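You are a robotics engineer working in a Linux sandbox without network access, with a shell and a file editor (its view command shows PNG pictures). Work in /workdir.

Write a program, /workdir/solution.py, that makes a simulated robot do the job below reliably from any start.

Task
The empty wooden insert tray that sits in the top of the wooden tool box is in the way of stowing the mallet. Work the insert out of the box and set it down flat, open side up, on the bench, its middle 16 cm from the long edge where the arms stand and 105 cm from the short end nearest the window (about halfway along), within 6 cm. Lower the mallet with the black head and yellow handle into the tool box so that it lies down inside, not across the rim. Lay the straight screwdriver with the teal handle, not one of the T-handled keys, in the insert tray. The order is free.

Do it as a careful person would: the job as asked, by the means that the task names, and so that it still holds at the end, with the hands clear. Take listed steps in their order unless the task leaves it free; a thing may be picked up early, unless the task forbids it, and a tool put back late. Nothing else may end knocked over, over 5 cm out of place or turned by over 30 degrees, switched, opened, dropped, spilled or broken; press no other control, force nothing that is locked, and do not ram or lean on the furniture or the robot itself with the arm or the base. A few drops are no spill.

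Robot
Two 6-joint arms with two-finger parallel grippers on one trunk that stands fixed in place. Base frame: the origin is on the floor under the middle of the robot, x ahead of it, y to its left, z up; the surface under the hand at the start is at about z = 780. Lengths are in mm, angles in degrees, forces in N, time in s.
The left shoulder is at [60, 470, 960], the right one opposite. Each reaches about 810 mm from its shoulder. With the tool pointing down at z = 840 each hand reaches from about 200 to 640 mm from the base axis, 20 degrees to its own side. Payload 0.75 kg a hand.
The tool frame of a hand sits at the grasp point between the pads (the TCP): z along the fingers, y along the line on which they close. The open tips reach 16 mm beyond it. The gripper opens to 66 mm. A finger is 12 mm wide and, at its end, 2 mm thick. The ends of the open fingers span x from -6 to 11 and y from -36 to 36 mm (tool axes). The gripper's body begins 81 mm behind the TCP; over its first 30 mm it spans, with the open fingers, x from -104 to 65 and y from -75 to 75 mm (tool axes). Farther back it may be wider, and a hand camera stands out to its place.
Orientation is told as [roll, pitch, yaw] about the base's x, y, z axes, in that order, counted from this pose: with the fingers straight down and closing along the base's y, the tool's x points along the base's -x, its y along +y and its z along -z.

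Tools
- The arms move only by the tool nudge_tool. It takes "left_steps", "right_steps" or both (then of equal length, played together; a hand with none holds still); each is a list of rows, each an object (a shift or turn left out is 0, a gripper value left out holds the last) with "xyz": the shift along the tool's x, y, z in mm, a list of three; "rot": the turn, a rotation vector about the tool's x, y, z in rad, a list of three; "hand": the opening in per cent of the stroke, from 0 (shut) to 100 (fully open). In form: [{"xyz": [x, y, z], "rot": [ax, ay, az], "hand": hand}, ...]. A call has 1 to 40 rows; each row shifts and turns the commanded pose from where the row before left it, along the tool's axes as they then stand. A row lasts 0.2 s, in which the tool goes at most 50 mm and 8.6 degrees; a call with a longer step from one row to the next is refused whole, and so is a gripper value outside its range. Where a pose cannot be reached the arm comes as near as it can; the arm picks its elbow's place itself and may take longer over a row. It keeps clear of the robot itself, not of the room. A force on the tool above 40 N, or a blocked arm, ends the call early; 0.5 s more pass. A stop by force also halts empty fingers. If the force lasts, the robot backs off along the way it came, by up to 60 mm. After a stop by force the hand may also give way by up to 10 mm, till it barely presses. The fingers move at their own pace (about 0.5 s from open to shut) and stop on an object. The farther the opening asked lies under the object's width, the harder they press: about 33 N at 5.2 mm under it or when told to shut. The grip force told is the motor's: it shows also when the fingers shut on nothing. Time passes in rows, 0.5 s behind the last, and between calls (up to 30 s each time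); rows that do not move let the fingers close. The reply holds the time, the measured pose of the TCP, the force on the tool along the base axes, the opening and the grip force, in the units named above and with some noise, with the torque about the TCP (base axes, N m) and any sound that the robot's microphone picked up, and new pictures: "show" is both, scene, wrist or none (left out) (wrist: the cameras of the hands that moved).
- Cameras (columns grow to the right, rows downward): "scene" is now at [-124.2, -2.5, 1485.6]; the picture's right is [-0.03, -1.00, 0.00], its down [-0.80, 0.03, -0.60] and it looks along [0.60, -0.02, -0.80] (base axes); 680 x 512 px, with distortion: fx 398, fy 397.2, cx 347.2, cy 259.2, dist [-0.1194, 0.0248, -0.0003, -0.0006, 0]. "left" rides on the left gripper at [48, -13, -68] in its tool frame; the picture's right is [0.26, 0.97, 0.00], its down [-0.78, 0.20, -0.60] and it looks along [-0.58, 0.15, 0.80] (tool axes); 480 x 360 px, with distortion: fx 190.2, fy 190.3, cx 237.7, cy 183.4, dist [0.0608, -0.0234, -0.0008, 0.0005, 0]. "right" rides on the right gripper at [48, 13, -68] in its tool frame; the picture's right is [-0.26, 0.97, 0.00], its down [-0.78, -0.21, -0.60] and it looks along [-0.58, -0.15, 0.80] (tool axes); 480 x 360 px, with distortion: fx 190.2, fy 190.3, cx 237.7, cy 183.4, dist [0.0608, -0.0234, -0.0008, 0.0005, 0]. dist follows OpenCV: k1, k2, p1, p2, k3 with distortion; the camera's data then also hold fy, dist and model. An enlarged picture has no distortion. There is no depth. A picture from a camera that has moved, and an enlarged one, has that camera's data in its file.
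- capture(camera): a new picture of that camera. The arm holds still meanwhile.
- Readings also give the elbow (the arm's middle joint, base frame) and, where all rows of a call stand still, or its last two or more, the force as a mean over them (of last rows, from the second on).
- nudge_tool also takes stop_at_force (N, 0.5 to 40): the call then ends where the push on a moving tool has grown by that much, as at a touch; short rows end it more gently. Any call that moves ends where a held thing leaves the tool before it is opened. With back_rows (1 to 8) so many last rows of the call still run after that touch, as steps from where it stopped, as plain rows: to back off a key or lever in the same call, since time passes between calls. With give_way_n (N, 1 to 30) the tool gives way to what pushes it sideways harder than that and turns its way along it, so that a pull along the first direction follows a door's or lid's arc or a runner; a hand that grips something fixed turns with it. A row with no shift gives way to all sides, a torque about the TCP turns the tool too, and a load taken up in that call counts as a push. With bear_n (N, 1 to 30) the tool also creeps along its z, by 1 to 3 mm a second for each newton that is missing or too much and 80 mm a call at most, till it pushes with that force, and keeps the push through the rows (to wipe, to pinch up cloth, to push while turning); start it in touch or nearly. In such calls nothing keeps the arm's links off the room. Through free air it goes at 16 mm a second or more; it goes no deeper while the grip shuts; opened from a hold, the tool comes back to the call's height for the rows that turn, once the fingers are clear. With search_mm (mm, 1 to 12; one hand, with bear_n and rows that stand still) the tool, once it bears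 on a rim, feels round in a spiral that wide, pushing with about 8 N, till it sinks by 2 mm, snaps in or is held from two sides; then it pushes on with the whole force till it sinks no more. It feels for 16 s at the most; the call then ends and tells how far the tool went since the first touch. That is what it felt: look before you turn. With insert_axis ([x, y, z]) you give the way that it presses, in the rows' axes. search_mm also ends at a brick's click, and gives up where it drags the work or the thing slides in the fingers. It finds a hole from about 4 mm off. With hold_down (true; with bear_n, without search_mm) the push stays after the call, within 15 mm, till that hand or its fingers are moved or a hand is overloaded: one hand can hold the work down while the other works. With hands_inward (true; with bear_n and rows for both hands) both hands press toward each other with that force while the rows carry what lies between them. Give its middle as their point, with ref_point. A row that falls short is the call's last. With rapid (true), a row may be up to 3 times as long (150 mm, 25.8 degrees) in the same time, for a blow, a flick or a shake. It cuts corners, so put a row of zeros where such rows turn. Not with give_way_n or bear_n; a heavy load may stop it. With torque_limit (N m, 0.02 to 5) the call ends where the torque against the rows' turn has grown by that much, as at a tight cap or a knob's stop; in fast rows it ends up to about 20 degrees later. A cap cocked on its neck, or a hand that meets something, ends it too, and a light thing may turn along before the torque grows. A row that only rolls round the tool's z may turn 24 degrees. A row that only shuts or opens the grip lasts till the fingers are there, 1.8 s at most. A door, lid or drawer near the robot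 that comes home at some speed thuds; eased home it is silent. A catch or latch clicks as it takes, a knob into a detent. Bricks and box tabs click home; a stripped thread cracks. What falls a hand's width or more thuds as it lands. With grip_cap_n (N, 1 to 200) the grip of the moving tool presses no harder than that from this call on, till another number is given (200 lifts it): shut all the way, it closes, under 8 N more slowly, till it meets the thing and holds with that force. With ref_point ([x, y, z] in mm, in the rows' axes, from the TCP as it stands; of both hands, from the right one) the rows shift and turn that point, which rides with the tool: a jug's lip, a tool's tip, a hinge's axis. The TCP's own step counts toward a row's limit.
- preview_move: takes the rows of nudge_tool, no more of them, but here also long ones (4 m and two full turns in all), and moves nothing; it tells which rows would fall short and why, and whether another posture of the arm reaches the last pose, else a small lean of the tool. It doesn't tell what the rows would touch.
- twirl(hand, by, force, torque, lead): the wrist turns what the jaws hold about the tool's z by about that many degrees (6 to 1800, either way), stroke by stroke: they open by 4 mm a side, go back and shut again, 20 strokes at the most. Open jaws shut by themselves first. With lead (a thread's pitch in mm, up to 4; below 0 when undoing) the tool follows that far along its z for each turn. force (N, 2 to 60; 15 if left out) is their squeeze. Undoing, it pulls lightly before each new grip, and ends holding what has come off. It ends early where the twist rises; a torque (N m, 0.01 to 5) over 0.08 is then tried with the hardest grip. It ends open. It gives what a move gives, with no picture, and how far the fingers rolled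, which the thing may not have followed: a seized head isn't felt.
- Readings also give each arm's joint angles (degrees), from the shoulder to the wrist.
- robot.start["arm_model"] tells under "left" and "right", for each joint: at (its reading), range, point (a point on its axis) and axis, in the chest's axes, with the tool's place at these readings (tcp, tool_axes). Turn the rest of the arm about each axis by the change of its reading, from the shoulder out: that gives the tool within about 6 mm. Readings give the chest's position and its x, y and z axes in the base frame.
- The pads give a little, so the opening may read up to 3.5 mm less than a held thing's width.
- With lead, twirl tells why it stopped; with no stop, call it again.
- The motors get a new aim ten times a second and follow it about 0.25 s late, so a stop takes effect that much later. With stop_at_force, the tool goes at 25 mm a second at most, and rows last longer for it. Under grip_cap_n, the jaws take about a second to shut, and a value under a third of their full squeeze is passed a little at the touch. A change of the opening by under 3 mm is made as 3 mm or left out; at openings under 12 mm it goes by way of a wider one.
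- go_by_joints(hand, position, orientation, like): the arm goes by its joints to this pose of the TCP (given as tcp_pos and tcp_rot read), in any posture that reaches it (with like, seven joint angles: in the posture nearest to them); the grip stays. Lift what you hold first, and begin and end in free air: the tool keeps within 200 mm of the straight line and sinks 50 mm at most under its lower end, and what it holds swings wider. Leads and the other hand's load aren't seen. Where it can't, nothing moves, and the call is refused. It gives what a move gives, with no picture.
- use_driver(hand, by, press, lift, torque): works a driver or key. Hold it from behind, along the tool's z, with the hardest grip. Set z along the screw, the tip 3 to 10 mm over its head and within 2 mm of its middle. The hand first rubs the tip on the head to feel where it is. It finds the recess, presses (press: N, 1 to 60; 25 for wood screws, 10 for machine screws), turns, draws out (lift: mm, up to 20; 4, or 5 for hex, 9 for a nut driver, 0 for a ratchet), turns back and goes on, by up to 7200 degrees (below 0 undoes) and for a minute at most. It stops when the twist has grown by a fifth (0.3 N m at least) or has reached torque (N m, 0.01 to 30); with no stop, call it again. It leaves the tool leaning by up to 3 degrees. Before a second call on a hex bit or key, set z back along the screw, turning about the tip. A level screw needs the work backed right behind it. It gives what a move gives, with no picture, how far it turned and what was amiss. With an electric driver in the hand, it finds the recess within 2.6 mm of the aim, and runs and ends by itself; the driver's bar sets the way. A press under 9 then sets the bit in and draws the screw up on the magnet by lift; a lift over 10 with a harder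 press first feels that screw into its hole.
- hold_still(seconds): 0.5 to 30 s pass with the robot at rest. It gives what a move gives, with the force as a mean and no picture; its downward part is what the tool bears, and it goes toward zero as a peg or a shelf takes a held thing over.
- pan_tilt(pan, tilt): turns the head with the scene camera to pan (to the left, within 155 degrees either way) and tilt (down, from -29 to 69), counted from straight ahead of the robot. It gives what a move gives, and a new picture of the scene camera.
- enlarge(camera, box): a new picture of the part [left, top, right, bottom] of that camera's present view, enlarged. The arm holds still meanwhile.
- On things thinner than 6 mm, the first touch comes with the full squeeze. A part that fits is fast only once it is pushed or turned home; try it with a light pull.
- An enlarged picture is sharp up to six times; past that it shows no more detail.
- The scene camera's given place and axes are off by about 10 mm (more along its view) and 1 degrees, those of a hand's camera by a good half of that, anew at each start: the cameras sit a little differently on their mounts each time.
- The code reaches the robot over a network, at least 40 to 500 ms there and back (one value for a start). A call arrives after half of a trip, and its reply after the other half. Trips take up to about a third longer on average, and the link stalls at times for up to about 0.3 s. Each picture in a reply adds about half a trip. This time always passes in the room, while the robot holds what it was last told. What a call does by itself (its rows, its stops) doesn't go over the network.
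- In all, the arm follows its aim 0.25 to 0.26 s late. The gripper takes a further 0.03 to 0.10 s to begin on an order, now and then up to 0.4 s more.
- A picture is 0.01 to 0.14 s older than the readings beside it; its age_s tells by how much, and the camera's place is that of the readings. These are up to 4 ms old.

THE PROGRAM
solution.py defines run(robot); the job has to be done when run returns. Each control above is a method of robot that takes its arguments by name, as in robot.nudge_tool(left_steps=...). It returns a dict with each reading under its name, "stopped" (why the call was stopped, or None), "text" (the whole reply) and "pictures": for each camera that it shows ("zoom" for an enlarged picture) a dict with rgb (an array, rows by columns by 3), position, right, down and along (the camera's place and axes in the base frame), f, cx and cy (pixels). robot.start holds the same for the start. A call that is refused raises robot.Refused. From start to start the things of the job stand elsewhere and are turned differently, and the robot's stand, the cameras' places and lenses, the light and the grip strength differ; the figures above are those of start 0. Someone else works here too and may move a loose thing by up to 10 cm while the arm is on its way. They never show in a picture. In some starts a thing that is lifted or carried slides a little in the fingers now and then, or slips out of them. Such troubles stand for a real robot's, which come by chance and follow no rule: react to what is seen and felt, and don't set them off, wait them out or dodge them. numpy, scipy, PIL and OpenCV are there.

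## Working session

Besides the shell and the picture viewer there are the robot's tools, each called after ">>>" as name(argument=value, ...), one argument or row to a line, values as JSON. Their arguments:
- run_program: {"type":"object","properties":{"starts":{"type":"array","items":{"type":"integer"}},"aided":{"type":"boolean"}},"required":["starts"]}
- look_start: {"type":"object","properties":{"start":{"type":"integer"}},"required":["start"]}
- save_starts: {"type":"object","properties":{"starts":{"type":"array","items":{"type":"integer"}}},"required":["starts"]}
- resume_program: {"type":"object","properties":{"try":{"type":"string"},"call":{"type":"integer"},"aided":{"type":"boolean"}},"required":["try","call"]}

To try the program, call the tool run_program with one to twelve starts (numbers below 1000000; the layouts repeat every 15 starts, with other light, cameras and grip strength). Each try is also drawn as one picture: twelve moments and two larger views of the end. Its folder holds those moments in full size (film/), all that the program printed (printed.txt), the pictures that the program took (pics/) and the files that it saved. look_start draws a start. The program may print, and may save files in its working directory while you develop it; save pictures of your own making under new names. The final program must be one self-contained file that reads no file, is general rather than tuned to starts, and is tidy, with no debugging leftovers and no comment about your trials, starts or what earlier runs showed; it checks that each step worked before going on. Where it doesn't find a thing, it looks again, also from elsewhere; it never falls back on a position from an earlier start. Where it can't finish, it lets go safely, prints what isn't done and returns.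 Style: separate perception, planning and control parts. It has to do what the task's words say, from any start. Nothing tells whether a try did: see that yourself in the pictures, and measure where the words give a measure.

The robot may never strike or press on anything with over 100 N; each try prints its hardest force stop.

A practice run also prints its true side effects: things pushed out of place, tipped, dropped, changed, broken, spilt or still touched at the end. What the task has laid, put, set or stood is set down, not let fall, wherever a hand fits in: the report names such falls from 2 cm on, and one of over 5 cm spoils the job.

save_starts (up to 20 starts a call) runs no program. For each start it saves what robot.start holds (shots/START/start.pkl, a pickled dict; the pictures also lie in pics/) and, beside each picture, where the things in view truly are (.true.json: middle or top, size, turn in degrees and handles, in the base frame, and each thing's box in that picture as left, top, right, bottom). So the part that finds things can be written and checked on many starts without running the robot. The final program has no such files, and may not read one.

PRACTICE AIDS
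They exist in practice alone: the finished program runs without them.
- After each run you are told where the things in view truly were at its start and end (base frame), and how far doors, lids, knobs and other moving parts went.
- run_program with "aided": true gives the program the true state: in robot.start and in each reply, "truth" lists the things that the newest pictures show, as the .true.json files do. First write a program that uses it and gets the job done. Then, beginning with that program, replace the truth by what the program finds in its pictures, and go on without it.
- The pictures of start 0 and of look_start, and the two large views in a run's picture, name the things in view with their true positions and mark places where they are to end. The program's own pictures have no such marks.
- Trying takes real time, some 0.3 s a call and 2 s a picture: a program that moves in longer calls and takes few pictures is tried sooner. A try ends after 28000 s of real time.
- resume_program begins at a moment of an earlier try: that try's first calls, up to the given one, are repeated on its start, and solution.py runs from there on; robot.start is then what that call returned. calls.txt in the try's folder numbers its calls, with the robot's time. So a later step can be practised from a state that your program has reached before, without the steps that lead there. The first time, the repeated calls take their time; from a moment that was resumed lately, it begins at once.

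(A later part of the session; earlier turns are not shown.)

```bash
                                (*HEAD_ERROR, *box_sigma), 400)
        self.head_error = self.head_error @ Pose.small(x)
        self.move_box(moved(x))
        return score

    def calibrate(self, reply, start):
        """Finds the box in a reply's head picture, and by it the errors of that camera and of the hands."""
        trials = []
        for guess in box_guesses([self.view(reply, "scene")]):
            self.head_error, self.scene.poses = Pose(), {"box": guess}
            trials.append((self.calibrate_head(reply, (15, 15, 2)), self.head_error, self.scene.poses))
        score, self.head_error, self.scene.poses = max(trials, key=lambda trial: trial[0])
        if score < 0.45:
            self.head_error, self.scene.poses = Pose(), {}
            return False
        self.locate_tray([self.view(reply, "scene")])
        self.calibrate_head(reply, (5, 5, 0.5))
        offsets = [self.models[side].offset for side in SIDES if self.calibrate_hand(side, start, HAND_ERROR)]
        if offsets:
            shift = np.sum(offsets, axis=0) / (len(offsets) + 0.2) * [1, 1, 0]
            self.move_box(self.scene.poses["box"].shifted(-shift))
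            self.calibrate_head(reply, (0.1, 0.1, 0.5))
            for model in self.models.values():
                model.offset = np.zeros(3)
                self.calibrate_hand(model.side, start, HAND_DRIFT)
        return True

    def move_box(self, box):
        """Gives the box a new pose; what lies in it goes along."""
        motion = box @ self.scene.poses["box"].inverse()
        inside = [name for name, pose in self.scene.poses.items() if self.scene.holds("box", pose.p)]
        for name in inside:
            self.scene.poses[name] = motion @ self.scene.poses[name]

    def locate(self, name, views, held=()):
        """Brings a thing's pose up to date; tells whether it was seen. Held blocks may hide parts of it."""
        method = {"box": self.locate_box, "tray": self.locate_tray, "mallet": self.locate_mallet,
                  "screwdriver": self.locate_screwdriver}[name]
        return method(views, list(held))

    def locate_box(self, views, held=()):
        def fit(guess, sigma):
            self.move_box(guess)
            return fit_case(views, BOX_PIECES, BOX_BLOCKS, self.scene.blocks("box") + list(held), guess, sigma)

        known = self.scene.poses["box"]
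        box = best_fit([fit(known, LYING_DRIFT)], 0.62) or best_fit(
            [fit(guess, (12, 12, 0, 0, 0, 2)) for guess in [known] + box_guesses(views)], 0.5)
        self.move_box(box or known)
        return box is not None

    def locate_tray(self, views, held=()):
        others = self.scene.blocks("tray") + list(held)

        def fit(guesses, sigma=LYING_DRIFT, least=GOOD_FIT):
            return best_fit([fit_case(views, TRAY_PIECES, TRAY_BLOCKS, others, guess, sigma) for guess in guesses if guess], least)

        tray = None
        if "tray" in self.scene.poses and not self.scene.tray_seated:
            tray = fit([self.scene.poses["tray"]])
        tray = (tray or fit([find_seated_tray(views, self.scene.poses["box"])], (1, 3, 0, 0, 0, 0.4), 0.45)
                or fit(tray_guesses(views, others)))
        if tray:
            self.scene.poses["tray"] = tray
        return tray is not None

    def sights(self, name, views, held=()):
        blocks = [block.grown(1.5) for block in self.scene.blocks(name) + list(held)]
        return [(view, view.sight(blocks)) for view in views]

    def candidates(self, finder, name, sights, count):
        """Poses that a tool may have, each on the floor under it, with their scores."""
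        rough = [self.scene.poses[name]] if name in self.scene.poses else []
        floors = [BENCH_Z] + ([self.scene.poses["tray"].p[2] + TRAY_WALL] if self.scene.tray_seated else [])
        for floor in floors:
            rough += [pose for pose, _ in finder.search(sights, floor, count)]
        return [finder.refit(sights, pose, self.scene.floor_under((pose @ finder.middle).p), 4.0) for pose in rough]

    def locate_mallet(self, views, held=()):
        fits = self.candidates(MALLET_FINDER, "mallet", self.sights("mallet", views, held), 2)
        mallet = best_fit(fits, CLEAR_MALLET)
        if mallet:
            self.scene.poses["mallet"] = mallet
        return mallet is not None

    def teal_handles(self, views, held=()):
        """The poses of the different teal handles in sight, the clearest first, and the sights they were found in."""
        sights, handles = self.sights("screwdriver", views, held), []
        for pose, score in sorted(self.candidates(DRIVER_FINDER, "screwdriver", sights, 4), key=lambda fit: -fit[1]):
            if score > CLEAR_HANDLE and all(pose.gap(other)[0] > 25 for other in handles):
                handles.append(pose)
        return handles, sights

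    def locate_screwdriver(self, views, held=()):
        """A screwdriver's blade goes on in line with its handle; a key's shaft stands square to it."""
        handles, sights = self.teal_handles(views, held)
        known = self.scene.poses.get("screwdriver")
        options = []
        for handle in handles:
            across = max(shaft_evidence(sights, handle, direction(way) * 5, way) or 0.0 for way in (90, -90))
            for pose in (handle, handle @ Pose.flat(0, 0, 0, 180)):
                blade = shaft_evidence(sights, pose, (BLADE[0], 0, -2), 0)
                as_known = known is not None and pose.gap(known)[0] < 20 and pose.gap(known)[1] < 25
                if as_known:
                    blade = max(0.3, CLEAR_BLADE + 0.1 if blade is None else blade) + 0.2
                options.append((pose, (blade or 0.0) - across))
        driver = best_fit(options, CLEAR_BLADE - 0.15)
        if driver:
            self.scene.poses["screwdriver"] = driver
        return driver is not None

    def held_pose(self, name, views, tool, held):
        """Where a held thing is in the tool frame, starting from where it is thought to be; None if it doesn't show."""
        if name == "tray":
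            pose, score = fit_case(views, TRAY_PIECES, TRAY_BLOCKS, self.scene.blocks(name), tool @ held, (6, 4, 6, 3, 4, 1.5), 300)
            return tool.inverse() @ pose if score and score > 0.45 else None
        finder, least = (MALLET_FINDER, CLEAR_MALLET) if name == "mallet" else (DRIVER_FINDER, CLEAR_HANDLE)
        sights = self.sights(name, views)
        grip = Pose(tool.p, (tool @ held).R)
        pose = best_fit([finder.whole.fit(sights, grip, grip.inverse() @ tool @ held, np.array([8, 1.5, 3, 3, 4, 1.5]) * wide, 9)
                         for wide in (1, 3)], 0.7 * least)
        return pose and tool.inverse() @ pose


EOF
python - <<'EOF'
p='/workdir/src/60_grasps.py'
open(p,'w').write('''# ----------------------------------------------------------------------------
# Planning: how to take each thing and where to put it
# ----------------------------------------------------------------------------

LEAST_EASE = 0.25
FINGER_ROOM = 62.0
BENCH_BLOCK = Block((-2000, -2000, BENCH_Z - 100), (2000, 2000, BENCH_Z))


@dataclass
class Pick:
    """A grip: the jaws come in opened so far from that distance, shut at tool and then carry the thing by shift.

    The thing then has the pose held in the tool frame.
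    """
    tool: Pose
    held: Pose
    opening: float
    distance: float
    shift: np.ndarray
    cost: float

    @property
    def ready(self):
        return backed(self.tool, self.distance)

    @property
    def carried(self):
        return self.tool.shifted(self.shift)


@dataclass
class Place:
    """Poses of the thing: above its place, and at rest."""
    above: Pose
    rest: Pose
    cost: float


def touching(tool, opening, height):
    """The tool moved up or down till its lowest fingertip is at that height."""
    return tool.shifted(UP * (height - tool.apply(fingertips(opening))[:, 2].min()))


def tray_picks(scene):
    """Pinches on the middle of a wall, with the tool leaning along that wall."""
    tray = scene.poses["tray"]
    rise = max(45.0, BENCH_Z + BOX_HEIGHT + 28 - tray.p[2]) if scene.tray_seated else 45.0
    for side, flip, pitch in itertools.product(range(4), (0, 180), range(-35, 36, 5)):
        middle = direction(90 * side) * (TRAY_HALF[side % 2] - TRAY_WALL / 2)
        tool = touching(leaning_tool(middle, 90 * side + 90 + flip, pitch), 0, TRAY_WALL + 1.5)
        pinch = tool.p + tool.R[:, 2] * (tool.p[2] - 17) / -tool.R[2, 2] + 3 * tool.R[:, 0]
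        tool = tool.shifted((middle - pinch) * [1, 1, 0])
        cost = 0.004 * abs(pitch) + 0.03 * (side % 2 == 0) + 0.05 * (tray.R @ tool.R[:, 0] @ (1, 0, 0) > 0.5)
        yield Pick(tray @ tool, tool.inverse(), 40.0, 55.0, rise * UP, cost)


def tray_slide(scene):
    """How far the seated tray must slide along the ledges to leave finger room at the end that faces its goal."""
    box = scene.poses["box"]
    toward = np.sign(box.local(scene.tray_goal)[1])
    room = BOX_INNER[1] - TRAY_HALF[1] - toward * box.local(scene.poses["tray"].p)[1]
    return -toward * max(FINGER_ROOM - room, 0.0) * box.R[:, 1]


def tray_pulls(scene):
    for pick in tray_picks(scene):
        yield replace(pick, shift=tray_slide(scene))


def tray_places(scene, held):
    """Near the goal, and leaving the fingers room beside a screwdriver that lies close."""
    goal, yaw = scene.tray_goal, scene.bench.yaw
    offsets = [(x, y) for x in (-24, -12, 0, 12, 24) for y in (-24, -12, 0, 12, 24) if np.hypot(x, y) < 36]
    for (x, y), quarter in itertools.product(offsets, range(4)):
        rest = Pose(goal + scene.bench.R @ (x, y, 0), turn(UP, yaw + 90 * quarter))
        cost = (np.hypot(x, y) / 60) ** 2 + 0.1 * abs(wrap(rest.yaw - scene.poses["tray"].yaw)) / 90
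        if "screwdriver" in scene.poses and not scene.lies_in("screwdriver", "tray"):
            cost += 0.01 * max(0.0, 60 - TRAY_BLOCKS[0].placed(rest).distance(scene.poses["screwdriver"].p))
        yield Place(rest.shifted(60 * UP), rest, cost)


def mallet_picks(scene, rolls=(0,)):
    """Pinches on the shaft near the mallet's balance point."""
    mallet = scene.poses["mallet"]
    floor = mallet.p[2] - HEAD_RADIUS
    for along, flip, pitch, roll in itertools.product((58, 68, 80), (0, 180), range(-35, 36, 5), rolls):
        opening = 46.0 if roll else 62.0
        tool = mallet @ backed(leaning_tool((along, 0, 0), flip, pitch, roll), -2.0)
        tool = backed(tool, max(0.0, floor + 3 - tool.apply(fingertips(opening))[:, 2].min()) / -tool.R[2, 2])
        cost = 0.004 * abs(pitch) + 0.007 * abs(along - 58) + 0.004 * abs(roll)
        yield Pick(tool, tool.inverse() @ mallet, opening, 75.0, 40.0 * UP, cost)


def far_mallet_picks(scene):
    """Grips that lean sideways too: they reach farther, but don't fit into the box."""
    return mallet_picks(scene, (0, -15, 15, -25, 25, -35, 35))


def mallet_places(scene, held):
    """Lengthwise in the box; where the reach is short the head dips in first."""
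    box = scene.poses["box"]
    middle = (CAP[1] - HEAD_RADIUS) / 2
    for end, shift, across, dip, skew in itertools.product((90, -90), (0, 8, -8), (0, -10), (0, 10, 20, 30), (0, -6, 6)):
        head = direction(end) * shift + (across, 0, 0) - direction(end + skew) * middle
        rest = box @ lying_mallet(head[0], head[1], end + skew, BOX_FLOOR)
        above = Pose(rest.p, rest.R @ turn([0, 1, 0], -dip - MALLET_DROOP))
        above.p[2] = box.p[2] + BOX_HEIGHT + HEAD_RADIUS + 25
        yield Place(above, rest, 0.004 * (abs(shift) + abs(across) + dip + 2 * abs(skew)))


def mallet_rests(scene, held):
    """Places on the bench along the end of the box that is nearest the mallet, for taking it anew."""
    box, mallet = scene.poses["box"], scene.poses["mallet"]
    side = np.sign(box.local(mallet.p)[1])
    for x, y, yaw in itertools.product((60, 100, 140), (125, 145), (0, 180)):
        head = box.apply((x, side * (BOX_HALF[1] + y), 0)) - direction(box.yaw + yaw) * 60
        rest = lying_mallet(head[0], head[1], box.yaw + yaw)
        yield Place(rest.shifted(45 * UP), rest, 0.002 * (abs(x - 100) + y + abs(wrap(rest.yaw - mallet.yaw))))


def driver_picks(scene):
    """Pinches on the handle; jaws that come in askew turn the screwdriver as they shut."""
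    driver = scene.poses["screwdriver"]
    floor = driver.p[2] - HANDLE[2]
    for along, flip, pitch, roll, skew in itertools.product(
            (6, -18, 22), (0, 180), range(-40, 41, 10), (0, -10, 10, -18, 18), (0, -15, 15, -30, 30)):
        point = driver.apply((along, 0, 0))
        opening = 46.0 if roll == 0 else 36.0
        tool = touching(leaning_tool(point, driver.yaw + flip + skew, pitch, roll), opening, floor + 1)
        pinch = tool.p + tool.R[:, 2] * (tool.p[2] - point[2]) / -tool.R[2, 2] + 3 * tool.R[:, 0]
        tool = tool.shifted((point - pinch) * [1, 1, 0])
        turned = Pose(point - direction(driver.yaw + skew) * along, turn(UP, driver.yaw + skew))
        cost = 0.003 * abs(pitch) + 0.0009 * roll ** 2 + 0.00025 * skew ** 2 + 0.004 * abs(along - 6)
        yield Pick(tool, tool.inverse() @ turned, opening, 60.0, 40.0 * UP, cost)


def driver_places(scene, held):
    tray = scene.poses["tray"]
    middle = (BLADE[1] + HANDLE[0]) / 2
    for yaw, shift in itertools.product(range(0, 360, 15), (0, 15, -15)):
        origin = direction(yaw) * (shift - middle)
        rest = tray @ lying_driver(origin[0], origin[1], yaw, TRAY_WALL)
        yield Place(rest.shifted(50 * UP), rest, 0.003 * abs(shift) + 0.001 * abs(wrap(yaw - 45, 90)))


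class Planner:
    """Chooses grips, places, viewpoints and routes for one arm."""

    def __init__(self, model, scene):
        self.model, self.scene = model, scene

    def surroundings(self, name, at):
        """Splits what surrounds a thing at a place into walls, and surfaces that it may rest on."""
        walls, close = list(STAND_BLOCKS), [BENCH_BLOCK]
        for other, pose in self.scene.poses.items():
            if other != name:
                blocks = placed(SHAPES[other], pose)
                if other in ("box", "tray") and self.scene.holds(other, at.p):
                    close.append(blocks.pop(0))
                walls += blocks
        return walls, close

    @staticmethod
    def load(name, held):
        return held.apply(skin(SHAPES[name], 25))

    def pick_ease(self, name, pick, wanted):
        walls, close = self.surroundings(name, self.scene.poses[name])
        close += placed(SHAPES[name], self.scene.poses[name])
        return Room(self.model, walls, close, pick.opening).ease([pick.ready, pick.tool, pick.carried], wanted)

    def best_place(self, name, held, places, limit=np.inf, near=None):
        """The place with the lowest price, and that price; lack of room counts toward it."""
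        best, load, grip = None, self.load(name, held), held.inverse()
        rooms = {}
        for place in sorted(places(self.scene, held), key=lambda place: place.cost):
            cost = place.cost + (0.0 if near is None else 0.001 * sum(near.gap(place.above @ grip)))
            if cost >= limit:
                continue
            key = tuple(self.scene.holds(case, place.rest.p) for case in ("box", "tray"))
            if key not in rooms:
                rooms[key] = Room(self.model, *self.surroundings(name, place.rest), 40.0, load)
            wanted = max(LEAST_EASE, 1 + cost - limit)
            ease = rooms[key].ease([place.above @ grip, place.rest @ grip], wanted)
            if ease > wanted:
                best, limit = place, cost + 1 - ease
        return best, limit

    def best_pick(self, name, picks, places=None, near=None):
        """The grip that best serves both taking the thing and putting it in one of the places, and its price."""
        options = []
        reach_only = Room(self.model, [])
        for pick in picks(self.scene):
            reach = min(1.0, reach_only.reach(Track([pick.ready, pick.tool, pick.carried], 100.0)).min())
            cost = pick.cost + (0.0 if near is None else 0.002 * sum(near.gap(pick.ready)))
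            if reach > LEAST_EASE:
                options.append((cost + 1 - reach, cost, pick))
        best, limit, tried = None, np.inf, 0
        for bound, cost, pick in sorted(options, key=lambda option: option[0]):
            if bound >= limit or tried > (15 if best else 60):
                break
            ease = self.pick_ease(name, pick, max(LEAST_EASE, 1 + cost - limit))
            price = cost + 1 - ease
            if ease <= LEAST_EASE or price >= limit:
                continue
            tried += 1
            place, extra = self.best_place(name, pick.held, places, limit - price) if places else (True, 0.0)
            if place:
                best, limit = pick, price + extra
        return best, limit

    def route(self, start, goal, opening, name=None, held=None):
        """A way between two tool poses; name and held tell what is carried."""
        walls = STAND_BLOCKS + [BENCH_BLOCK] + self.scene.blocks(name)
        return plan_route(Room(self.model, walls, (), opening, held and self.load(name, held)), start, goal)

    def viewpoint(self, view, points):
        """The tool pose from which the hand's camera, which took that view, sees the points best, and its worth."""
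        room, blocks = Room(self.model, STAND_BLOCKS + self.scene.blocks()), self.scene.blocks()
        camera = copy.copy(view)
        camera.screens = placed(finger_blocks(STROKE), self.model.camera.inverse())
        best, most = None, 0.0
        for way, reach, height, spin, pitch in itertools.product(
                range(-60, 61, 15), (300, 400, 480, 550), (200, 280), (-60, 0, 60, 140, -140), (0, 20)):
            position = self.model.shoulder * [1, 1, 0] + direction(way) * reach + (BENCH_Z + height) * UP
            tool = leaning_tool(position, way + 180, pitch) @ Pose.flat(0, 0, 0, spin)
            if room.reach(Track([tool]))[0] < 0.8:
                continue
            camera.pose = tool @ self.model.camera
            closeness = np.minimum(1, 300 / np.linalg.norm(points - camera.pose.p, axis=1)) ** 2
            worth = (closeness * camera.shows(points, blocks, 15)).sum() * (1 - 0.001 * abs(spin))
            if worth > most and room.gap(Track([tool]))[0] > 50:
                best, most = tool, worth
        return best, most


''')
p='/workdir/src/00_head.py'
open(p,'w').write('''"""Clears the insert tray out of the tool box, stows the mallet in the box and lays the screwdriver in the tray.

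The file goes from models of the things and the robot over perception, planning and control to the job itself.
Lengths are in mm and angles in degrees; poses are in the base frame unless told otherwise.
"""

import copy
import itertools
from dataclasses import dataclass, replace
from functools import cached_property

import cv2
import numpy as np
from scipy.sparse.csgraph import dijkstra
from scipy.spatial.transform import Rotation


''')
EOF
cat > src/70_control.py <<'EOF'
# ----------------------------------------------------------------------------
# Control
# ----------------------------------------------------------------------------

class Setback(Exception):
    """A step did not work out."""


class Link:
    """The robot, with the last reply that held readings."""

    def __init__(self, robot):
        self.robot, self.reply = robot, robot.start

    def call(self, control, **arguments):
        try:
            reply = getattr(self.robot, control)(**arguments)
        except self.robot.Refused as refusal:
            raise Setback(f"{control} was refused: {refusal}") from refusal
        if "left_tcp_pos" in reply:
            self.reply = reply
        return reply


class Arm:
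    """Moves one arm to true tool poses. Its soft joints trail the aim, so the aim is given a lead."""

    MAX_ROWS = 40
    BRISK, CAREFUL, FEELING = (36.0, 8.0), (20.0, 6.0), (5.0, 1.5)
    TOUCH = 12.0

    def __init__(self, link, model):
        self.link, self.model, self.side = link, model, model.side
        self.aim = read_pose(link.reply, self.side)
        self.lead = Pose()

    @property
    def tool(self):
        return self.model.tool(self.link.reply)

    @property
    def opening(self):
        return self.model.opening(self.link.reply)

    def led(self, read):
        return Pose(read.p + self.lead.p, self.lead.R @ read.R)

    def nudge(self, rows, **options):
        return self.link.call("nudge_tool", **{self.side + "_steps": rows}, **options)["stopped"]

    def steer(self, poses, pace, **options):
        """Moves through the poses; returns why the robot stopped on the way, or None."""
        corners = [self.aim] + [self.led(self.model.as_read(pose)) for pose in poses]
        aims = [aim for leg in zip(corners, corners[1:]) for aim in Track(leg, *pace).poses()]
        for first in range(0, len(aims) - 1, self.MAX_ROWS):
            part = aims[first:first + self.MAX_ROWS + 1]
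            steps = [(a.inverse() @ b).six() for a, b in zip(part, part[1:])]
            stopped = self.nudge([{"xyz": s[:3].tolist(), "rot": np.radians(s[3:]).tolist()} for s in steps], **options)
            expected = self.led(read_pose(self.link.reply, self.side))
            self.aim = min(Track(part, 1.0, 0.5).poses(), key=lambda aim: sum(aim.gap(expected))) if stopped else part[-1]
            distance, angle = self.aim.gap(expected)
            if distance > 40 or angle > 10:
                self.aim = expected
                return stopped or "the arm fell short"
            if stopped:
                return stopped
        return None

    def learn_lead(self):
        read = read_pose(self.link.reply, self.side)
        self.lead = Pose(self.aim.p - read.p, self.aim.R @ read.R.T)

    def move(self, poses, pace=CAREFUL, within=None):
        """Moves through free air and, if asked, corrects till the tool is within so many mm of the last pose."""
        for _ in range(4):
            stopped = self.steer(poses, pace)
            if stopped:
                raise Setback(f"the {self.side} arm stopped: {stopped}")
            self.learn_lead()
            distance, angle = self.tool.gap(poses[-1])
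            if within is None or (distance < within and angle < within / 2):
                return
            poses = poses[-1:]

    def feel(self, target, beyond=0.0):
        """Goes straight to a pose, and on down by beyond, till something bears; returns how far it stayed short.

        Friction in the joints can feel like a touch, so only a stop that comes twice at one place counts.
        """
        way, short = unit(target.p - self.tool.p), np.inf
        for _ in range(8):
            stopped = self.steer([target.shifted(-beyond * UP)], self.FEELING, stop_at_force=self.TOUCH)
            before, short = short, (target.p - self.tool.p) @ way
            if not stopped or short < 3.0 or before - short < 2.0:
                break
        return short

    def set_jaws(self, opening):
        self.nudge([{"hand": float(np.clip(100 * opening / STROKE, 0, 100))}, {}])


EOF
cat > src/80_job.py <<'EOF'
# ----------------------------------------------------------------------------
# The job
# ----------------------------------------------------------------------------

HEAD_VIEWS = ((0, 50), (-25, 50), (25, 50))
GRIP_WIDTHS = {"tray": (2.5, 11.0), "mallet": (14.0, 29.0), "screwdriver": (11.0, 22.0)}
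PRESS_DOWN = {"tray": 0.0, "mallet": 0.0, "screwdriver": 4.0}
MAY_REST_HIGH = {"tray": 12.0, "mallet": 30.0, "screwdriver": 12.0}
CONTAINERS = {"mallet": "box", "screwdriver": "tray"}
MAX_ROUNDS = 14


class Job:
    def __init__(self, robot):
        self.link, self.scene = Link(robot), Scene()
        self.start = robot.start
        models = {side: ArmModel(robot.start, side) for side in SIDES}
        self.observer = Observer(models, self.scene)
        self.planners = {side: Planner(model, self.scene) for side, model in models.items()}
        self.arms = {side: Arm(self.link, model) for side, model in models.items()}

    # Looking

    def head_view(self, pan=None, tilt=None):
        reply = self.link.call("capture", camera="scene") if pan is None else self.link.call("pan_tilt", pan=pan, tilt=tilt)
        return self.observer.view(reply, "scene")

    def enlarge(self, view, point, radius):
        """An enlarged view of what lies around a point in the head's latest view."""
        half = view.size / 2 / np.clip(view.size[1] * view.pose.local(point)[2] / (2 * radius * view.focal[1]), 1, 5)
        middle = np.clip(view.project(point), half, view.size - half)
        reply = self.link.call("enlarge", camera="scene", box=np.r_[middle - half, middle + half].round().astype(int).tolist())
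        return self.observer.enlarged(view, reply["pictures"]["zoom"])

    def glance(self, arm, held=()):
        """Views from the head and from an arm's hand, with the box's pose and that hand's error checked by them."""
        head = self.head_view()
        reply = self.link.call("capture", camera=arm.side)
        if self.observer.locate("box", [head], held):
            self.observer.calibrate_hand(arm.side, reply, held=held)
        return [head, self.observer.view(reply, arm.side)]

    def survey(self):
        """Calibrates the cameras and finds the bench and the box."""
        for side, arm in self.arms.items():
            arm.move([self.parking(arm)], Arm.BRISK)
            replies = []
            for opening in (STROKE / 2, STROKE):
                arm.set_jaws(opening)
                replies.append(self.link.call("capture", camera=side))
            self.observer.calibrate_mount(side, replies)
        if not any(self.observer.calibrate(self.link.call("pan_tilt", pan=pan, tilt=tilt), self.start) for pan, tilt in HEAD_VIEWS):
            raise Setback("the tool box is nowhere to be seen")
        views = [self.observer.view(self.link.reply, "scene")]
        for pan in (-35, 35):
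            views.append(self.head_view(pan, 44))
            self.scene.bench = find_bench(views, self.scene.blocks())
            if self.scene.bench:
                return
        raise Setback("the bench's edges are nowhere to be seen")

    def find_from_head(self, name, view):
        views = [view]
        if name == "screwdriver":
            views += [self.enlarge(view, handle.p, 135) for handle in self.observer.teal_handles(views)[0][:3]]
        return self.observer.locate(name, views)

    def search(self, name, head):
        """Looks for a thing with the hands' cameras, first where the head's view does not reach."""
        points = np.array([(x, y, BENCH_Z + 20) for x in range(220, 820, 30) for y in range(-600, 600, 30)], float)
        shoulders = [arm.model.shoulder for arm in self.arms.values()]
        points = points[np.min([np.linalg.norm(points - shoulder, axis=1) for shoulder in shoulders], axis=0) < 740]
        hints = [self.scene.poses[name].p] if name in self.scene.poses else []
        if name == "screwdriver":
            hints += [handle.p for handle in self.observer.teal_handles([head])[0][:1]]
        unseen = points[~head.shows(points, self.scene.blocks(name)) & (BOX_BLOCKS[0].placed(self.scene.poses["box"]).distance(points) > 15)]
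        points = np.concatenate([points[::4], unseen] + [hint + np.random.default_rng(0).normal(0, (40, 40, 0), (80, 3)) for hint in hints])
        for _ in range(5):
            options = [(*self.planners[side].viewpoint(self.observer.view(self.start, side), points), side) for side in SIDES]
            tool, _, side = max(options, key=lambda option: option[1])
            if tool is None:
                break
            arm = self.arms[side]
            self.park(but=arm)
            arm.set_jaws(STROKE)
            self.travel(arm, tool)
            views = self.glance(arm)
            if self.observer.locate(name, views[1:]):
                return True
            points = points[~views[1].shows(points, self.scene.blocks(name), 15)]
        return False

    def take_stock(self):
        """Brings all poses up to date, with the arms out of the way; returns the things that could not be found."""
        self.park()
        view = self.head_view(*HEAD_VIEWS[0])
        missing = [name for name in SHAPES if not self.find_from_head(name, view)]
        if self.scene.lies_in("mallet", "box") and "mallet" in missing:
            missing.remove("mallet")
        for name in missing[:]:
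            if self.search(name, view):
                missing.remove(name)
            elif name != "box":
                self.scene.poses.pop(name, None)
        return missing

    # Moving

    @staticmethod
    def parking(arm):
        return leaning_tool(arm.model.shoulder + (240, 50 * np.sign(arm.model.shoulder[1]), 190), 180)

    def park(self, but=None):
        for arm in self.arms.values():
            if arm is not but and arm.tool.gap(self.parking(arm))[0] > 50:
                self.travel(arm, self.parking(arm))

    def travel(self, arm, goal, name=None, held=None, within=None):
        route = self.planners[arm.side].route(arm.tool, goal, arm.opening, name, held)
        if route is None:
            raise Setback(f"the {arm.side} arm has no clear way")
        arm.move(route[1:], Arm.CAREFUL if held else Arm.BRISK, within)

    def choose(self, name, picks, places):
        """The arm and the grip that serve best, or None."""
        options = [(*planner.best_pick(name, picks, places), side) for side, planner in self.planners.items()]
        pick, _, side = min(options, key=lambda option: option[1])
        return pick and (self.arms[side], pick)

    def approach(self, arm, name, pick, picks, places):
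        """Brings the hand before a thing and follows it until it is seen to lie where the grip expects it."""
        self.park(but=arm)
        arm.set_jaws(STROKE)
        for _ in range(4):
            self.travel(arm, pick.ready, within=8.0)
            before = self.scene.poses[name]
            if not self.observer.locate(name, self.glance(arm)):
                raise Setback(f"the {name} is not where it was")
            distance, angle = before.gap(self.scene.poses[name])
            if distance < 15 and angle < 8:
                return replace(pick, tool=self.scene.poses[name] @ before.inverse() @ pick.tool)
            pick, _ = self.planners[arm.side].best_pick(name, picks, places, near=arm.tool)
            if pick is None:
                break
        raise Setback(f"the {name} has moved")

    def grips(self, arm, name):
        least, most = GRIP_WIDTHS[name]
        return least < arm.opening < most

    def grasp(self, arm, name, pick):
        arm.set_jaws(pick.opening)
        arm.move([backed(pick.tool, 32.0)], within=3.5)
        short = arm.feel(pick.tool, PRESS_DOWN[name])
        if short < 9:
            arm.set_jaws(0)
            if self.grips(arm, name):
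                return
            arm.set_jaws(pick.opening)
        arm.move([pick.ready])
        raise Setback(f"the fingers missed the {name}")

    def release(self, arm, name, away):
        arm.set_jaws(GRIP_WIDTHS[name][1] + 16)
        arm.move(away)

    def check_hold(self, arm, name, held):
        """Looks at what the hand holds and at where it is to go; returns its pose in the tool frame."""
        if not self.grips(arm, name):
            raise Setback(f"the {name} has slipped out")
        load = placed(SHAPES[name], arm.tool @ held)
        views = self.glance(arm, [block.grown(4) for block in load])
        if name == "screwdriver":
            self.observer.locate("tray", views, load)
        return self.observer.held_pose(name, views, arm.tool, held) or held

    def set_down(self, arm, name, held, place):
        """Lowers a held thing from above its place and lets go if it has come to rest there; tells whether it has."""
        above, rest = place.above @ held.inverse(), place.rest @ held.inverse()
        arm.move([above], within=4.0)
        close = rest.toward(above, 40.0 / rest.gap(above)[0])
        clear = close.gap(above)[0] < 30 or arm.feel(close) < 20
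        if clear:
            arm.move([close], within=4.0)
        if not clear or arm.feel(rest, 7.0) > MAY_REST_HIGH[name]:
            arm.move([above])
            return False
        if not self.grips(arm, name):
            raise Setback(f"the {name} has slipped out")
        self.scene.poses[name] = place.rest
        self.release(arm, name, [above])
        return True

    def deliver(self, arm, name, held, places):
        planner = self.planners[arm.side]
        for _ in range(6):
            held = self.check_hold(arm, name, held)
            place, _ = planner.best_place(name, held, places, near=arm.tool)
            if place is None:
                break
            above = place.above @ held.inverse()
            distance, angle = arm.tool.gap(above)
            if distance > 25 or angle > 12:
                self.travel(arm, above, name, held, within=8.0)
            elif self.set_down(arm, name, held, place):
                return
        raise Setback(f"the {name} could not be set down in its place")

    def transfer(self, name, picks, places):
        """Takes a thing to one of the places; tells whether there was a plan for that."""
        choice = self.choose(name, picks, places)
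        if choice is None:
            return False
        arm = choice[0]
        pick = self.approach(arm, name, choice[1], picks, places)
        self.grasp(arm, name, pick)
        arm.move([pick.carried], within=8.0)
        self.deliver(arm, name, pick.held, places)
        self.observer.locate(name, self.glance(arm))
        return True

    def slide_tray(self):
        """Draws the seated tray along its ledges till a finger fits behind it; tells whether there was a plan for that."""
        choice = self.choose("tray", tray_pulls, None)
        if choice is None:
            return False
        arm = choice[0]
        pick = self.approach(arm, "tray", choice[1], tray_pulls, None)
        self.grasp(arm, "tray", pick)
        slid = arm.tool.shifted(tray_slide(self.scene))
        arm.feel(slid)
        self.scene.poses["tray"] = self.scene.poses["tray"].shifted(tray_slide(self.scene))
        self.release(arm, "tray", [backed(arm.tool, pick.distance)])
        return True

    # Deciding

    def undone(self):
        """What is still to do, by the thing that it concerns."""
        poses, left = self.scene.poses, {}
        if "tray" not in poses or poses["tray"].gap(Pose(self.scene.tray_goal))[0] > GOAL_TOLERANCE - 12:
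            left["tray"] = "the insert tray is not in its place on the bench"
        if not self.scene.lies_in("mallet", "box"):
            left["mallet"] = "the mallet does not lie in the tool box"
        if not self.scene.lies_in("screwdriver", "tray"):
            left["screwdriver"] = "the screwdriver does not lie in the tray"
        return left

    def attend_to(self, name):
        """Does the next step for a thing; tells whether there is one that can be done now."""
        if name not in self.scene.poses:
            return False
        if name == "tray":
            stuck = self.scene.tray_seated and np.linalg.norm(tray_slide(self.scene)) > 15
            return (stuck and self.slide_tray()) or self.transfer(name, tray_picks, tray_places)
        if name == "mallet":
            return not self.scene.tray_seated and (self.transfer(name, mallet_picks, mallet_places)
                                                   or self.transfer(name, far_mallet_picks, mallet_rests))
        return "tray" in self.scene.poses and self.transfer(name, driver_picks, driver_places)

    def work(self):
        self.survey()
        for _ in range(MAX_ROUNDS):
            try:
                self.take_stock()
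                if not any(self.attend_to(name) for name in self.undone()):
                    break
            except Setback as setback:
                print(f"Trying again: {setback}.")
        self.park()
        return list(self.undone().values())


def run(robot):
    left = Job(robot).work()
    print("Not done: " + "; ".join(left) + "." if left else "Done.")
EOF
cat > dev/debug.py <<'EOF'


# ---- development only
import pickle, time as _time, functools, traceback
np.set_printoptions(precision=1, suppress=True, linewidth=200)
_LOG = []
_TRUTH = {}
def _desc(tool):
    z = tool.R[:, 2]
    return f"{tool.p} x{heading(tool.R[:,0]):.0f} t{np.degrees(np.arccos(np.clip(-z[2],-1,1))):.0f}>{heading(-z):.0f}"
def _true(name):
    t = _TRUTH.get({'box': 'wooden tool box', 'tray': 'tool tray', 'mallet': 'rubber mallet', 'screwdriver': 'teal screwdriver'}[name])
    if not t: return None
    c = np.array(t['centre'], float)
    if name == 'box': return c - (7, 0, 89), t['yaw'] + 90, t['tilt']
    if name == 'tray': return c - (0, 0, 14), t['yaw'] + 90, t['tilt']
    if name == 'mallet': return c + direction(t['yaw']) * 130.5, t['yaw'] + 180, t['tilt']
    return c - direction(t['yaw']) * 42.5, t['yaw'], t['tilt']
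def _err(name, pose):
    t = _true(name)
    return '' if t is None else f" ERR {pose.p - t[0]} {wrap(pose.yaw - t[1]):.1f} truetilt {t[2]}"
def _wrap(cls, name, after):
    f = getattr(cls, name)
    @functools.wraps(f)
    def g(self, *a, **k):
        t0 = _time.process_time(); r = f(self, *a, **k); dt = _time.process_time() - t0
        m = after(self, r, *a, **k)
        if m: print(f"[{len(_LOG)}] {m}" + (f" ({dt:.0f}s)" if dt > 2 else ''))
        return r
    setattr(cls, name, g)
def _call(self, r, control, **k):
    _LOG.append((control, k, r))
    for t in r.get('truth', []) or []:
        if 'centre' in t: _TRUTH[t['name']] = t
    if r.get('stopped'): return 'STOP ' + r['stopped'][:110]
_wrap(Link, 'call', _call)
def _armstate(a, t): 
    return f"{a.side[0]} {_desc(t)} off {a.tool.p - t.p} {a.tool.gap(t)[1]:.1f} lead {a.lead.p} F {np.round(a.link.reply[a.side + '_force'])} w {a.opening}"
_wrap(Arm, 'move', lambda s, r, poses, *a, **k: f"move{len(poses)} " + _armstate(s, poses[-1]))
_wrap(Arm, 'feel', lambda s, r, t, *a, **k: f"feel {r:.1f} " + _armstate(s, t))
_wrap(Arm, 'set_jaws', lambda s, r, o: f"jaws {o} -> {s.opening}" if o == 0 else None)
_wrap(Observer, 'locate', lambda s, r, name, v, *a: f"locate {name} {r} " + (f"{s.scene.poses[name].p} {s.scene.poses[name].yaw:.1f}" + _err(name, s.scene.poses[name]) if name in s.scene.poses else '') if name != 'box' or not r or len(_LOG) < 18 else None)
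_wrap(Observer, 'calibrate_hand', lambda s, r, side, *a, **k: f"hand {side[0]} {r} {s.models[side].offset} {Pose(R=s.models[side].twist).six()[3:]}")
_wrap(Observer, 'calibrate', lambda s, r, *a: f"calibrate {r} {s.head_error.six()}")
_wrap(Observer, 'held_pose', lambda s, r, name, v, tool, held: f"held {name} " + ('None' if r is None else f"{(held.inverse() @ r).six()} tilt {(tool @ r).tilt:.1f}" + _err(name, tool @ r)))
_wrap(Planner, 'best_pick', lambda s, r, name, picks, *a, **k: f"pick {s.model.side[0]} {picks.__name__} {r[1]:.2f} {_desc(r[0].tool)}" if r[0] else None)
_wrap(Planner, 'viewpoint', lambda s, r, *a: f"viewpoint {s.model.side[0]} {r[1]:.0f}")
_wrap(Job, 'survey', lambda s, r: f"bench {s.scene.bench} goal {s.scene.tray_goal}")
_VIEWS = []
def _snap(self, name):
    f = getattr(Observer, name)
    def g(self, thing, views, *a):
        _VIEWS.append((len(_LOG), name, thing, [dict(rgb=v.rgb, pose=(v.pose.p, v.pose.R), focal=v.focal, centre=v.centre, dist=v.dist, screens=[(b.low, b.high, b.frame.p, b.frame.R) for b in v.screens]) for v in views],
                       {k: (p.p, p.R) for k, p in self.scene.poses.items()}, [(x.p, x.R) if isinstance(x, Pose) else [(b.low, b.high, b.frame.p, b.frame.R) for b in x] for x in a], {k: _true(k) for k in SHAPES}))
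        return f(self, thing, views, *a)
    setattr(Observer, name, g)
_snap(None, 'locate'); _snap(None, 'held_pose')
_run = run
def run(robot):
    _LOG.clear(); _VIEWS.clear(); _TRUTH.clear()
    try: _run(robot)
    except Exception: traceback.print_exc(file=__import__('sys').stdout)
    finally: pickle.dump(dict(start=robot.start, log=_LOG, views=_VIEWS), open('log.pkl', 'wb'))
    print('.\n' * 30)
EOF
cat > dev/build.sh <<'EOF'
cd /workdir; if [ "$1" = final ]; then cat src/*.py > solution.py; else cat src/*.py dev/debug.py > solution.py; fi; python -c "import solution"
EOF
python - <<'EOF'
p='/workdir/dev/lib.py';s=open(p).read()
s=s.replace("def read_pose(rep,h): return Pose(rep[h+'_tcp_pos'],Rotation.from_euler('xyz',rep[h+'_tcp_rot'],degrees=True).as_matrix()@TOOL_DOWN)\n","")
a=s.index("def screens_of");b=s.index("def true_view")
s=s[:a]+'''def observer(start,scene=None): return Observer({h:ArmModel(start,h) for h in SIDES},scene or Scene())
def raw_view(rep,start,c): return observer(start).view(rep,c)
'''+s[b:]
open(p,'w').write(s)
EOF
cat > dev/t8.py <<'EOF'
from lib import *
import time
for i in (map(int,sys.argv[1:]) if len(sys.argv)>1 else range(15)):
    st=pickle.load(open(f'shots/{i}/start.pkl','rb'));s=true_scene(shot_truth(i))
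    steps=[('tray','right',tray_pulls,None),('tray','left',tray_picks,tray_places),('mallet','right',mallet_picks,mallet_places),('screwdriver','left',driver_picks,driver_places)]
    while steps:
        name,h,picks,places=steps.pop(0)
        t0=time.time();M=ArmModel(st,h);P=Planner(M,s);park=leaning_tool(M.shoulder+(240,50*np.sign(M.shoulder[1]),190),180)
        pick,price=P.best_pick(name,picks,places)
        if pick is None:
            print(i,name,'NONE',round(time.time()-t0,1))
            if picks is mallet_picks and not getattr(s,'again',0): s.again=1;steps[:0]=[(name,h,far_mallet_picks,mallet_rests),(name,h,picks,places)]
            continue
        r1=P.route(park,pick.ready,66)
        if places is None:
            print(i,'pull',f'{price:.2f}',desc(pick.tool),r1 and len(r1));s.poses[name]=s.poses[name].shifted(pick.shift);continue
        place,pp=P.best_place(name,pick.held,places);pe=P.pick_ease(name,pick,-9);g=pick.held.inverse()
        r2=P.route(pick.carried,place.above@g,20,name,pick.held);s.poses[name]=place.rest;r3=P.route(place.above@g,park,40)
        print(i,name[:4],f'{price:.2f} pe {pe:.2f} le {1+place.cost-pp:.2f}',desc(pick.tool),'->',desc(place.rest@g),(place.rest.p-s.tray_goal)[:2] if name=='tray' else f'c{place.cost:.2f}',[r and len(r) for r in(r1,r2,r3)],round(time.time()-t0,1))
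EOF
python dev/t8.py
```

```text
0 pull 0.02 [342.3 -26.  953.2] xyaw 180 tilt 5 to 180 2
0 tray 0.28 pe 0.94 le 1.00 [343.  104.  952.5] xyaw 180 tilt 0 to -180 -> [341.  425.  804.5] xyaw 180 tilt 0 to -180 [-12.   0.] [2, 4, 2] 3.7
0 mall 0.04 pe 1.00 le 1.00 [ 548.6 -340.   804. ] xyaw -160 tilt 13 to -160 -> [340. -93. 814.] xyaw 90 tilt 13 to 90 c0.00 [3, 4, 2] 5.1
0 scre 0.63 pe 0.46 le 1.00 [493.4 294.5 801. ] xyaw 89 tilt 10 to -1 -> [367.4 303.6 807. ] xyaw 135 tilt 10 to 45 c0.00 [2, 4, 2] 9.8
1 pull 0.06 [390.4 -26.  954.3] xyaw 180 tilt 15 to 180 2
1 tray 0.06 pe 0.94 le 1.00 [393.  104.  952.5] xyaw 180 tilt 0 to -180 -> [403.  425.  804.5] xyaw 180 tilt 0 to -180 [0. 0.] [2, 4, 2] 3.5
1 mall 0.08 pe 1.00 le 1.00 [ 655.8 -321.3  804.1] xyaw -140 tilt 17 to -140 -> [390.  -92.  814.1] xyaw -90 tilt 17 to -90 c0.00 [3, 4, 2] 4.8
1 scre 0.08 pe 0.98 le 1.00 [588.3 271.5 798. ] xyaw -89 tilt 0 to -180 -> [387.6 317.6 804. ] xyaw -135 tilt 0 to -180 c0.00 [3, 3, 2] 3.9
2 pull 0.21 [387.   24.  954.7] xyaw 180 tilt 30 to 180 2
2 tray 0.06 pe 0.94 le 1.00 [393.  154.  952.5] xyaw 180 tilt 0 to -180 -> [403.  475.  804.5] xyaw 180 tilt 0 to -180 [0. 0.] [2, 4, 2] 3.6
2 mall 0.73 pe 1.00 le 0.59 [ 661.2 -303.2  803.5] xyaw 178 tilt 18 to 178 -> [380.  -41.2 813.5] xyaw 90 tilt 18 to 90 c0.19 [3, 4, 2] 4.6
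2 scre 0.09 pe 1.00 le 1.00 [678.9 308.2 800.2] xyaw 168 tilt 30 to 168 -> [376.9 356.9 806.2] xyaw 45 tilt 30 to 45 c0.00 [3, 3, 3] 6.3
3 pull 0.02 [342.3 -26.  953.2] xyaw 180 tilt 5 to 180 2
3 tray 0.06 pe 0.94 le 1.00 [343.  104.  952.5] xyaw 180 tilt 0 to -180 -> [353.  425.  804.5] xyaw 180 tilt 0 to -180 [0. 0.] [2, 4, 2] 4.2
3 mall 0.17 pe 1.00 le 1.00 [ 510.2 -303.7  802.8] xyaw 3 tilt 8 to 3 -> [340.  -70.9 812.8] xyaw 90 tilt 8 to 90 c0.00 [3, 4, 2] 5.0
3 scre 0.03 pe 0.97 le 1.00 [581.7 249.1 798. ] xyaw -6 tilt 0 to -180 -> [322.1 302.1 804. ] xyaw 45 tilt 0 to -180 c0.00 [3, 4, 2] 5.7
4 pull 0.44 [435.7  24.  954.6] xyaw 180 tilt 35 to 180 2
4 tray 0.06 pe 0.94 le 1.00 [443.  154.  952.5] xyaw 180 tilt 0 to -180 -> [453.  475.  804.5] xyaw 180 tilt 0 to -180 [0. 0.] [2, 4, 2] 3.4
4 mall 0.10 pe 1.00 le 1.00 [ 604.4 -296.   804. ] xyaw 168 tilt 12 to 168 -> [440.  -42.2 814. ] xyaw -90 tilt 12 to -90 c0.04 [3, 4, 2] 3.9
4 scre 0.12 pe 1.00 le 1.00 [649.6 323.9 802.3] xyaw 88 tilt 14 to 135 -> [422.1 355.5 808.3] xyaw 43 tilt 14 to 90 c0.00 [3, 4, 3] 4.2
5 pull 0.02 [335.3 -30.  953.2] xyaw 180 tilt 5 to 180 2
5 tray 0.06 pe 0.94 le 1.00 [336.  100.  952.5] xyaw 180 tilt 0 to -180 -> [353.  425.  804.5] xyaw 180 tilt 0 to -180 [0. 0.] [2, 4, 2] 3.7
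5 mall 0.02 pe 1.00 le 1.00 [ 646.3 -402.1  804. ] xyaw -12 tilt 8 to 168 -> [333.  -96.9 814. ] xyaw -90 tilt 8 to 90 c0.00 [3, 4, 2] 3.0
5 scre 0.00 pe 1.00 le 1.00 [545.7 335.8 798. ] xyaw -115 tilt 0 to -180 -> [322.1 302.1 804. ] xyaw 45 tilt 0 to -180 c0.00 [3, 4, 2] 4.3
6 pull 0.06 [390.4 -26.  954.3] xyaw 180 tilt 15 to 180 2
6 tray 0.06 pe 0.94 le 1.00 [393.  104.  952.5] xyaw 180 tilt 0 to -180 -> [403.  425.  804.5] xyaw 180 tilt 0 to -180 [0. 0.] [2, 4, 2] 2.7
6 mall 0.07 pe 1.00 le 0.95 [ 586.4 -323.1  804. ] xyaw -165 tilt 8 to -165 -> [390.  -92.9 814. ] xyaw 90 tilt 8 to 90 c0.00 [3, 4, 2] 3.7
6 scre 0.15 pe 1.00 le 1.00 [645.2 253.8 803.1] xyaw -143 tilt 22 to -173 -> [377.8 304.  809.1] xyaw 49 tilt 22 to 19 c0.00 [3, 4, 3] 4.4
7 pull 0.10 [438.2 -26.  954.7] xyaw 180 tilt 25 to 180 2
7 tray 0.13 pe 0.91 le 1.00 [442.3 104.  953.2] xyaw 180 tilt 5 to 180 -> [452.3 425.  805.2] xyaw 180 tilt 5 to 180 [0. 0.] [2, 4, 2] 2.4
7 mall 0.32 pe 0.72 le 1.00 [ 497.8 -313.8  804. ] xyaw -177 tilt 7 to -177 -> [440.  -92.3 814. ] xyaw -90 tilt 7 to -90 c0.00 [2, 4, 2] 4.3
7 scre 0.40 pe 0.75 le 1.00 [625.6 326.3 798.3] xyaw 53 tilt 10 to -127 -> [467.7 347.7 804.3] xyaw -135 tilt 10 to 45 c0.00 [3, 4, 3] 4.9
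8 pull 0.22 [387.   24.  954.7] xyaw 180 tilt 30 to 180 2
8 tray 0.06 pe 0.94 le 1.00 [393.  154.  952.5] xyaw 180 tilt 0 to -180 -> [403.  475.  804.5] xyaw 180 tilt 0 to -180 [0. 0.] [2, 4, 2] 2.6
8 mallet NONE 0.1
8 mall 0.78 pe 0.67 le 1.00 [ 632.7 -134.   810.2] xyaw 178 tilt 30 to -120 -> [ 486.5 -297.   810.2] xyaw 171 tilt 30 to -127 c0.26 [3, 4, 3] 4.1
8 mall 0.04 pe 1.00 le 1.00 [ 488.2 -295.   804. ] xyaw 180 tilt 7 to 180 -> [390.  -42.3 814. ] xyaw -90 tilt 7 to -90 c0.00 [3, 4, 2] 3.4
8 scre 0.18 pe 1.00 le 1.00 [580.7 381.1 802.3] xyaw -112 tilt 14 to -65 -> [372.1 355.5 808.3] xyaw 43 tilt 14 to 90 c0.00 [3, 4, 3] 4.4
9 pull 0.06 [390.4 -26.  954.3] xyaw 180 tilt 15 to 180 2
9 tray 0.06 pe 0.94 le 1.00 [393.  104.  952.5] xyaw 180 tilt 0 to -180 -> [403.  425.  804.5] xyaw 180 tilt 0 to -180 [0. 0.] [2, 4, 2] 3.0
9 mall 0.00 pe 1.00 le 1.00 [ 546.4 -332.6  804. ] xyaw -170 tilt 3 to 10 -> [390.  -92.7 814. ] xyaw -90 tilt 3 to 90 c0.00 [3, 4, 2] 3.2
9 scre 0.27 pe 1.00 le 1.00 [702.1 260.2 802.8] xyaw -155 tilt 41 to -175 -> [382.9 308.9 808.8] xyaw 53 tilt 41 to 33 c0.00 [3, 4, 3] 6.0
10 pull 0.06 [390.4 -26.  954.3] xyaw 180 tilt 15 to 180 2
10 tray 0.06 pe 0.94 le 1.00 [393.  104.  952.5] xyaw 180 tilt 0 to -180 -> [403.  425.  804.5] xyaw 180 tilt 0 to -180 [0. 0.] [2, 4, 2] 2.9
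10 mall 0.17 pe 1.00 le 0.98 [ 522.  -311.5  803.5] xyaw -18 tilt 13 to -18 -> [390.  -83.  813.5] xyaw 90 tilt 13 to 90 c0.04 [3, 6, 2] 4.3
10 scre 0.18 pe 1.00 le 1.00 [709.7 230.4 799.8] xyaw 170 tilt 40 to 170 -> [379.  309.  805.8] xyaw 45 tilt 40 to 45 c0.00 [3, 4, 3] 5.5
11 pull 0.44 [435.7  24.  954.6] xyaw 180 tilt 35 to 180 2
11 tray 0.06 pe 0.94 le 1.00 [443.  154.  952.5] xyaw 180 tilt 0 to -180 -> [453.  475.  804.5] xyaw 180 tilt 0 to -180 [0. 0.] [2, 4, 2] 2.7
11 mall 0.10 pe 1.00 le 1.00 [ 534.7 -356.1  804. ] xyaw -176 tilt 2 to -176 -> [440.  -42.5 814. ] xyaw -90 tilt 2 to -90 c0.08 [3, 4, 2] 3.2
11 scre 0.12 pe 1.00 le 1.00 [665.2 278.4 799.8] xyaw 106 tilt 40 to 106 -> [429.  359.  805.8] xyaw 45 tilt 40 to 45 c0.00 [3, 3, 3] 4.6
12 pull 0.00 [327.7 -53.  952.5] xyaw 178 tilt 0 to -180 2
12 tray 0.06 pe 0.94 le 1.00 [332.2  77.1 952.5] xyaw 178 tilt 0 to -180 -> [353.  375.  804.5] xyaw 180 tilt 0 to -180 [0. 0.] [2, 5, 2] 5.4
12 mall 0.02 pe 1.00 le 1.00 [ 607.5 -348.5  804. ] xyaw 178 tilt 2 to 178 -> [ 322.5 -119.2  814. ] xyaw -92 tilt 2 to -92 c0.00 [3, 4, 2] 3.8
12 scre 0.10 pe 1.00 le 1.00 [608.1 234.8 801. ] xyaw -127 tilt 10 to 143 -> [385.3 262.1 807. ] xyaw 150 tilt 10 to 60 c0.01 [3, 3, 3] 4.0
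13 pull 0.02 [342.3 -26.  953.2] xyaw 180 tilt 5 to 180 2
13 tray 0.10 pe 0.94 le 1.00 [343.  104.  952.5] xyaw 180 tilt 0 to -180 -> [341.  425.  804.5] xyaw 180 tilt 0 to -180 [-12.   0.] [2, 4, 2] 2.9
13 mall 0.06 pe 1.00 le 1.00 [ 665.  -377.7  804.1] xyaw 166 tilt 18 to 166 -> [340.  -93.2 814.1] xyaw 90 tilt 18 to 90 c0.00 [3, 4, 2] 3.3
13 scre 0.00 pe 1.00 le 1.00 [559.3 376.1 798. ] xyaw -128 tilt 0 to -180 -> [310.1 302.1 804. ] xyaw 45 tilt 0 to -180 c0.00 [3, 4, 2] 4.8
14 pull 0.02 [342.3 -26.  953.2] xyaw 180 tilt 5 to 180 2
14 tray 0.10 pe 0.94 le 1.00 [343.  104.  952.5] xyaw 180 tilt 0 to -180 -> [341.  425.  804.5] xyaw 180 tilt 0 to -180 [-12.   0.] [2, 4, 2] 2.8
14 mall 0.02 pe 1.00 le 1.00 [ 624.8 -320.8  804. ] xyaw -3 tilt 8 to 177 -> [340.  -92.9 814. ] xyaw -90 tilt 8 to 90 c0.00 [3, 4, 2] 2.6
14 scre 0.00 pe 1.00 le 1.00 [593.1 283.1 798. ] xyaw -156 tilt nan to -180 -> [310.1 302.1 804. ] xyaw 45 tilt nan to -180 c0.00 [3, 4, 2] 5.5/workdir/dev/lib.py:34: RuntimeWarning: invalid value encountered in arccos
  z=tool.R[:,2];return f"{tool.p} xyaw {heading(tool.R[:,0]):.0f} tilt {np.degrees(np.arccos(-z[2])):.0f} to {heading(-z):.0f}"
```

```bash
cd /workdir; sh dev/build.sh
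```

```text
(no output)
```

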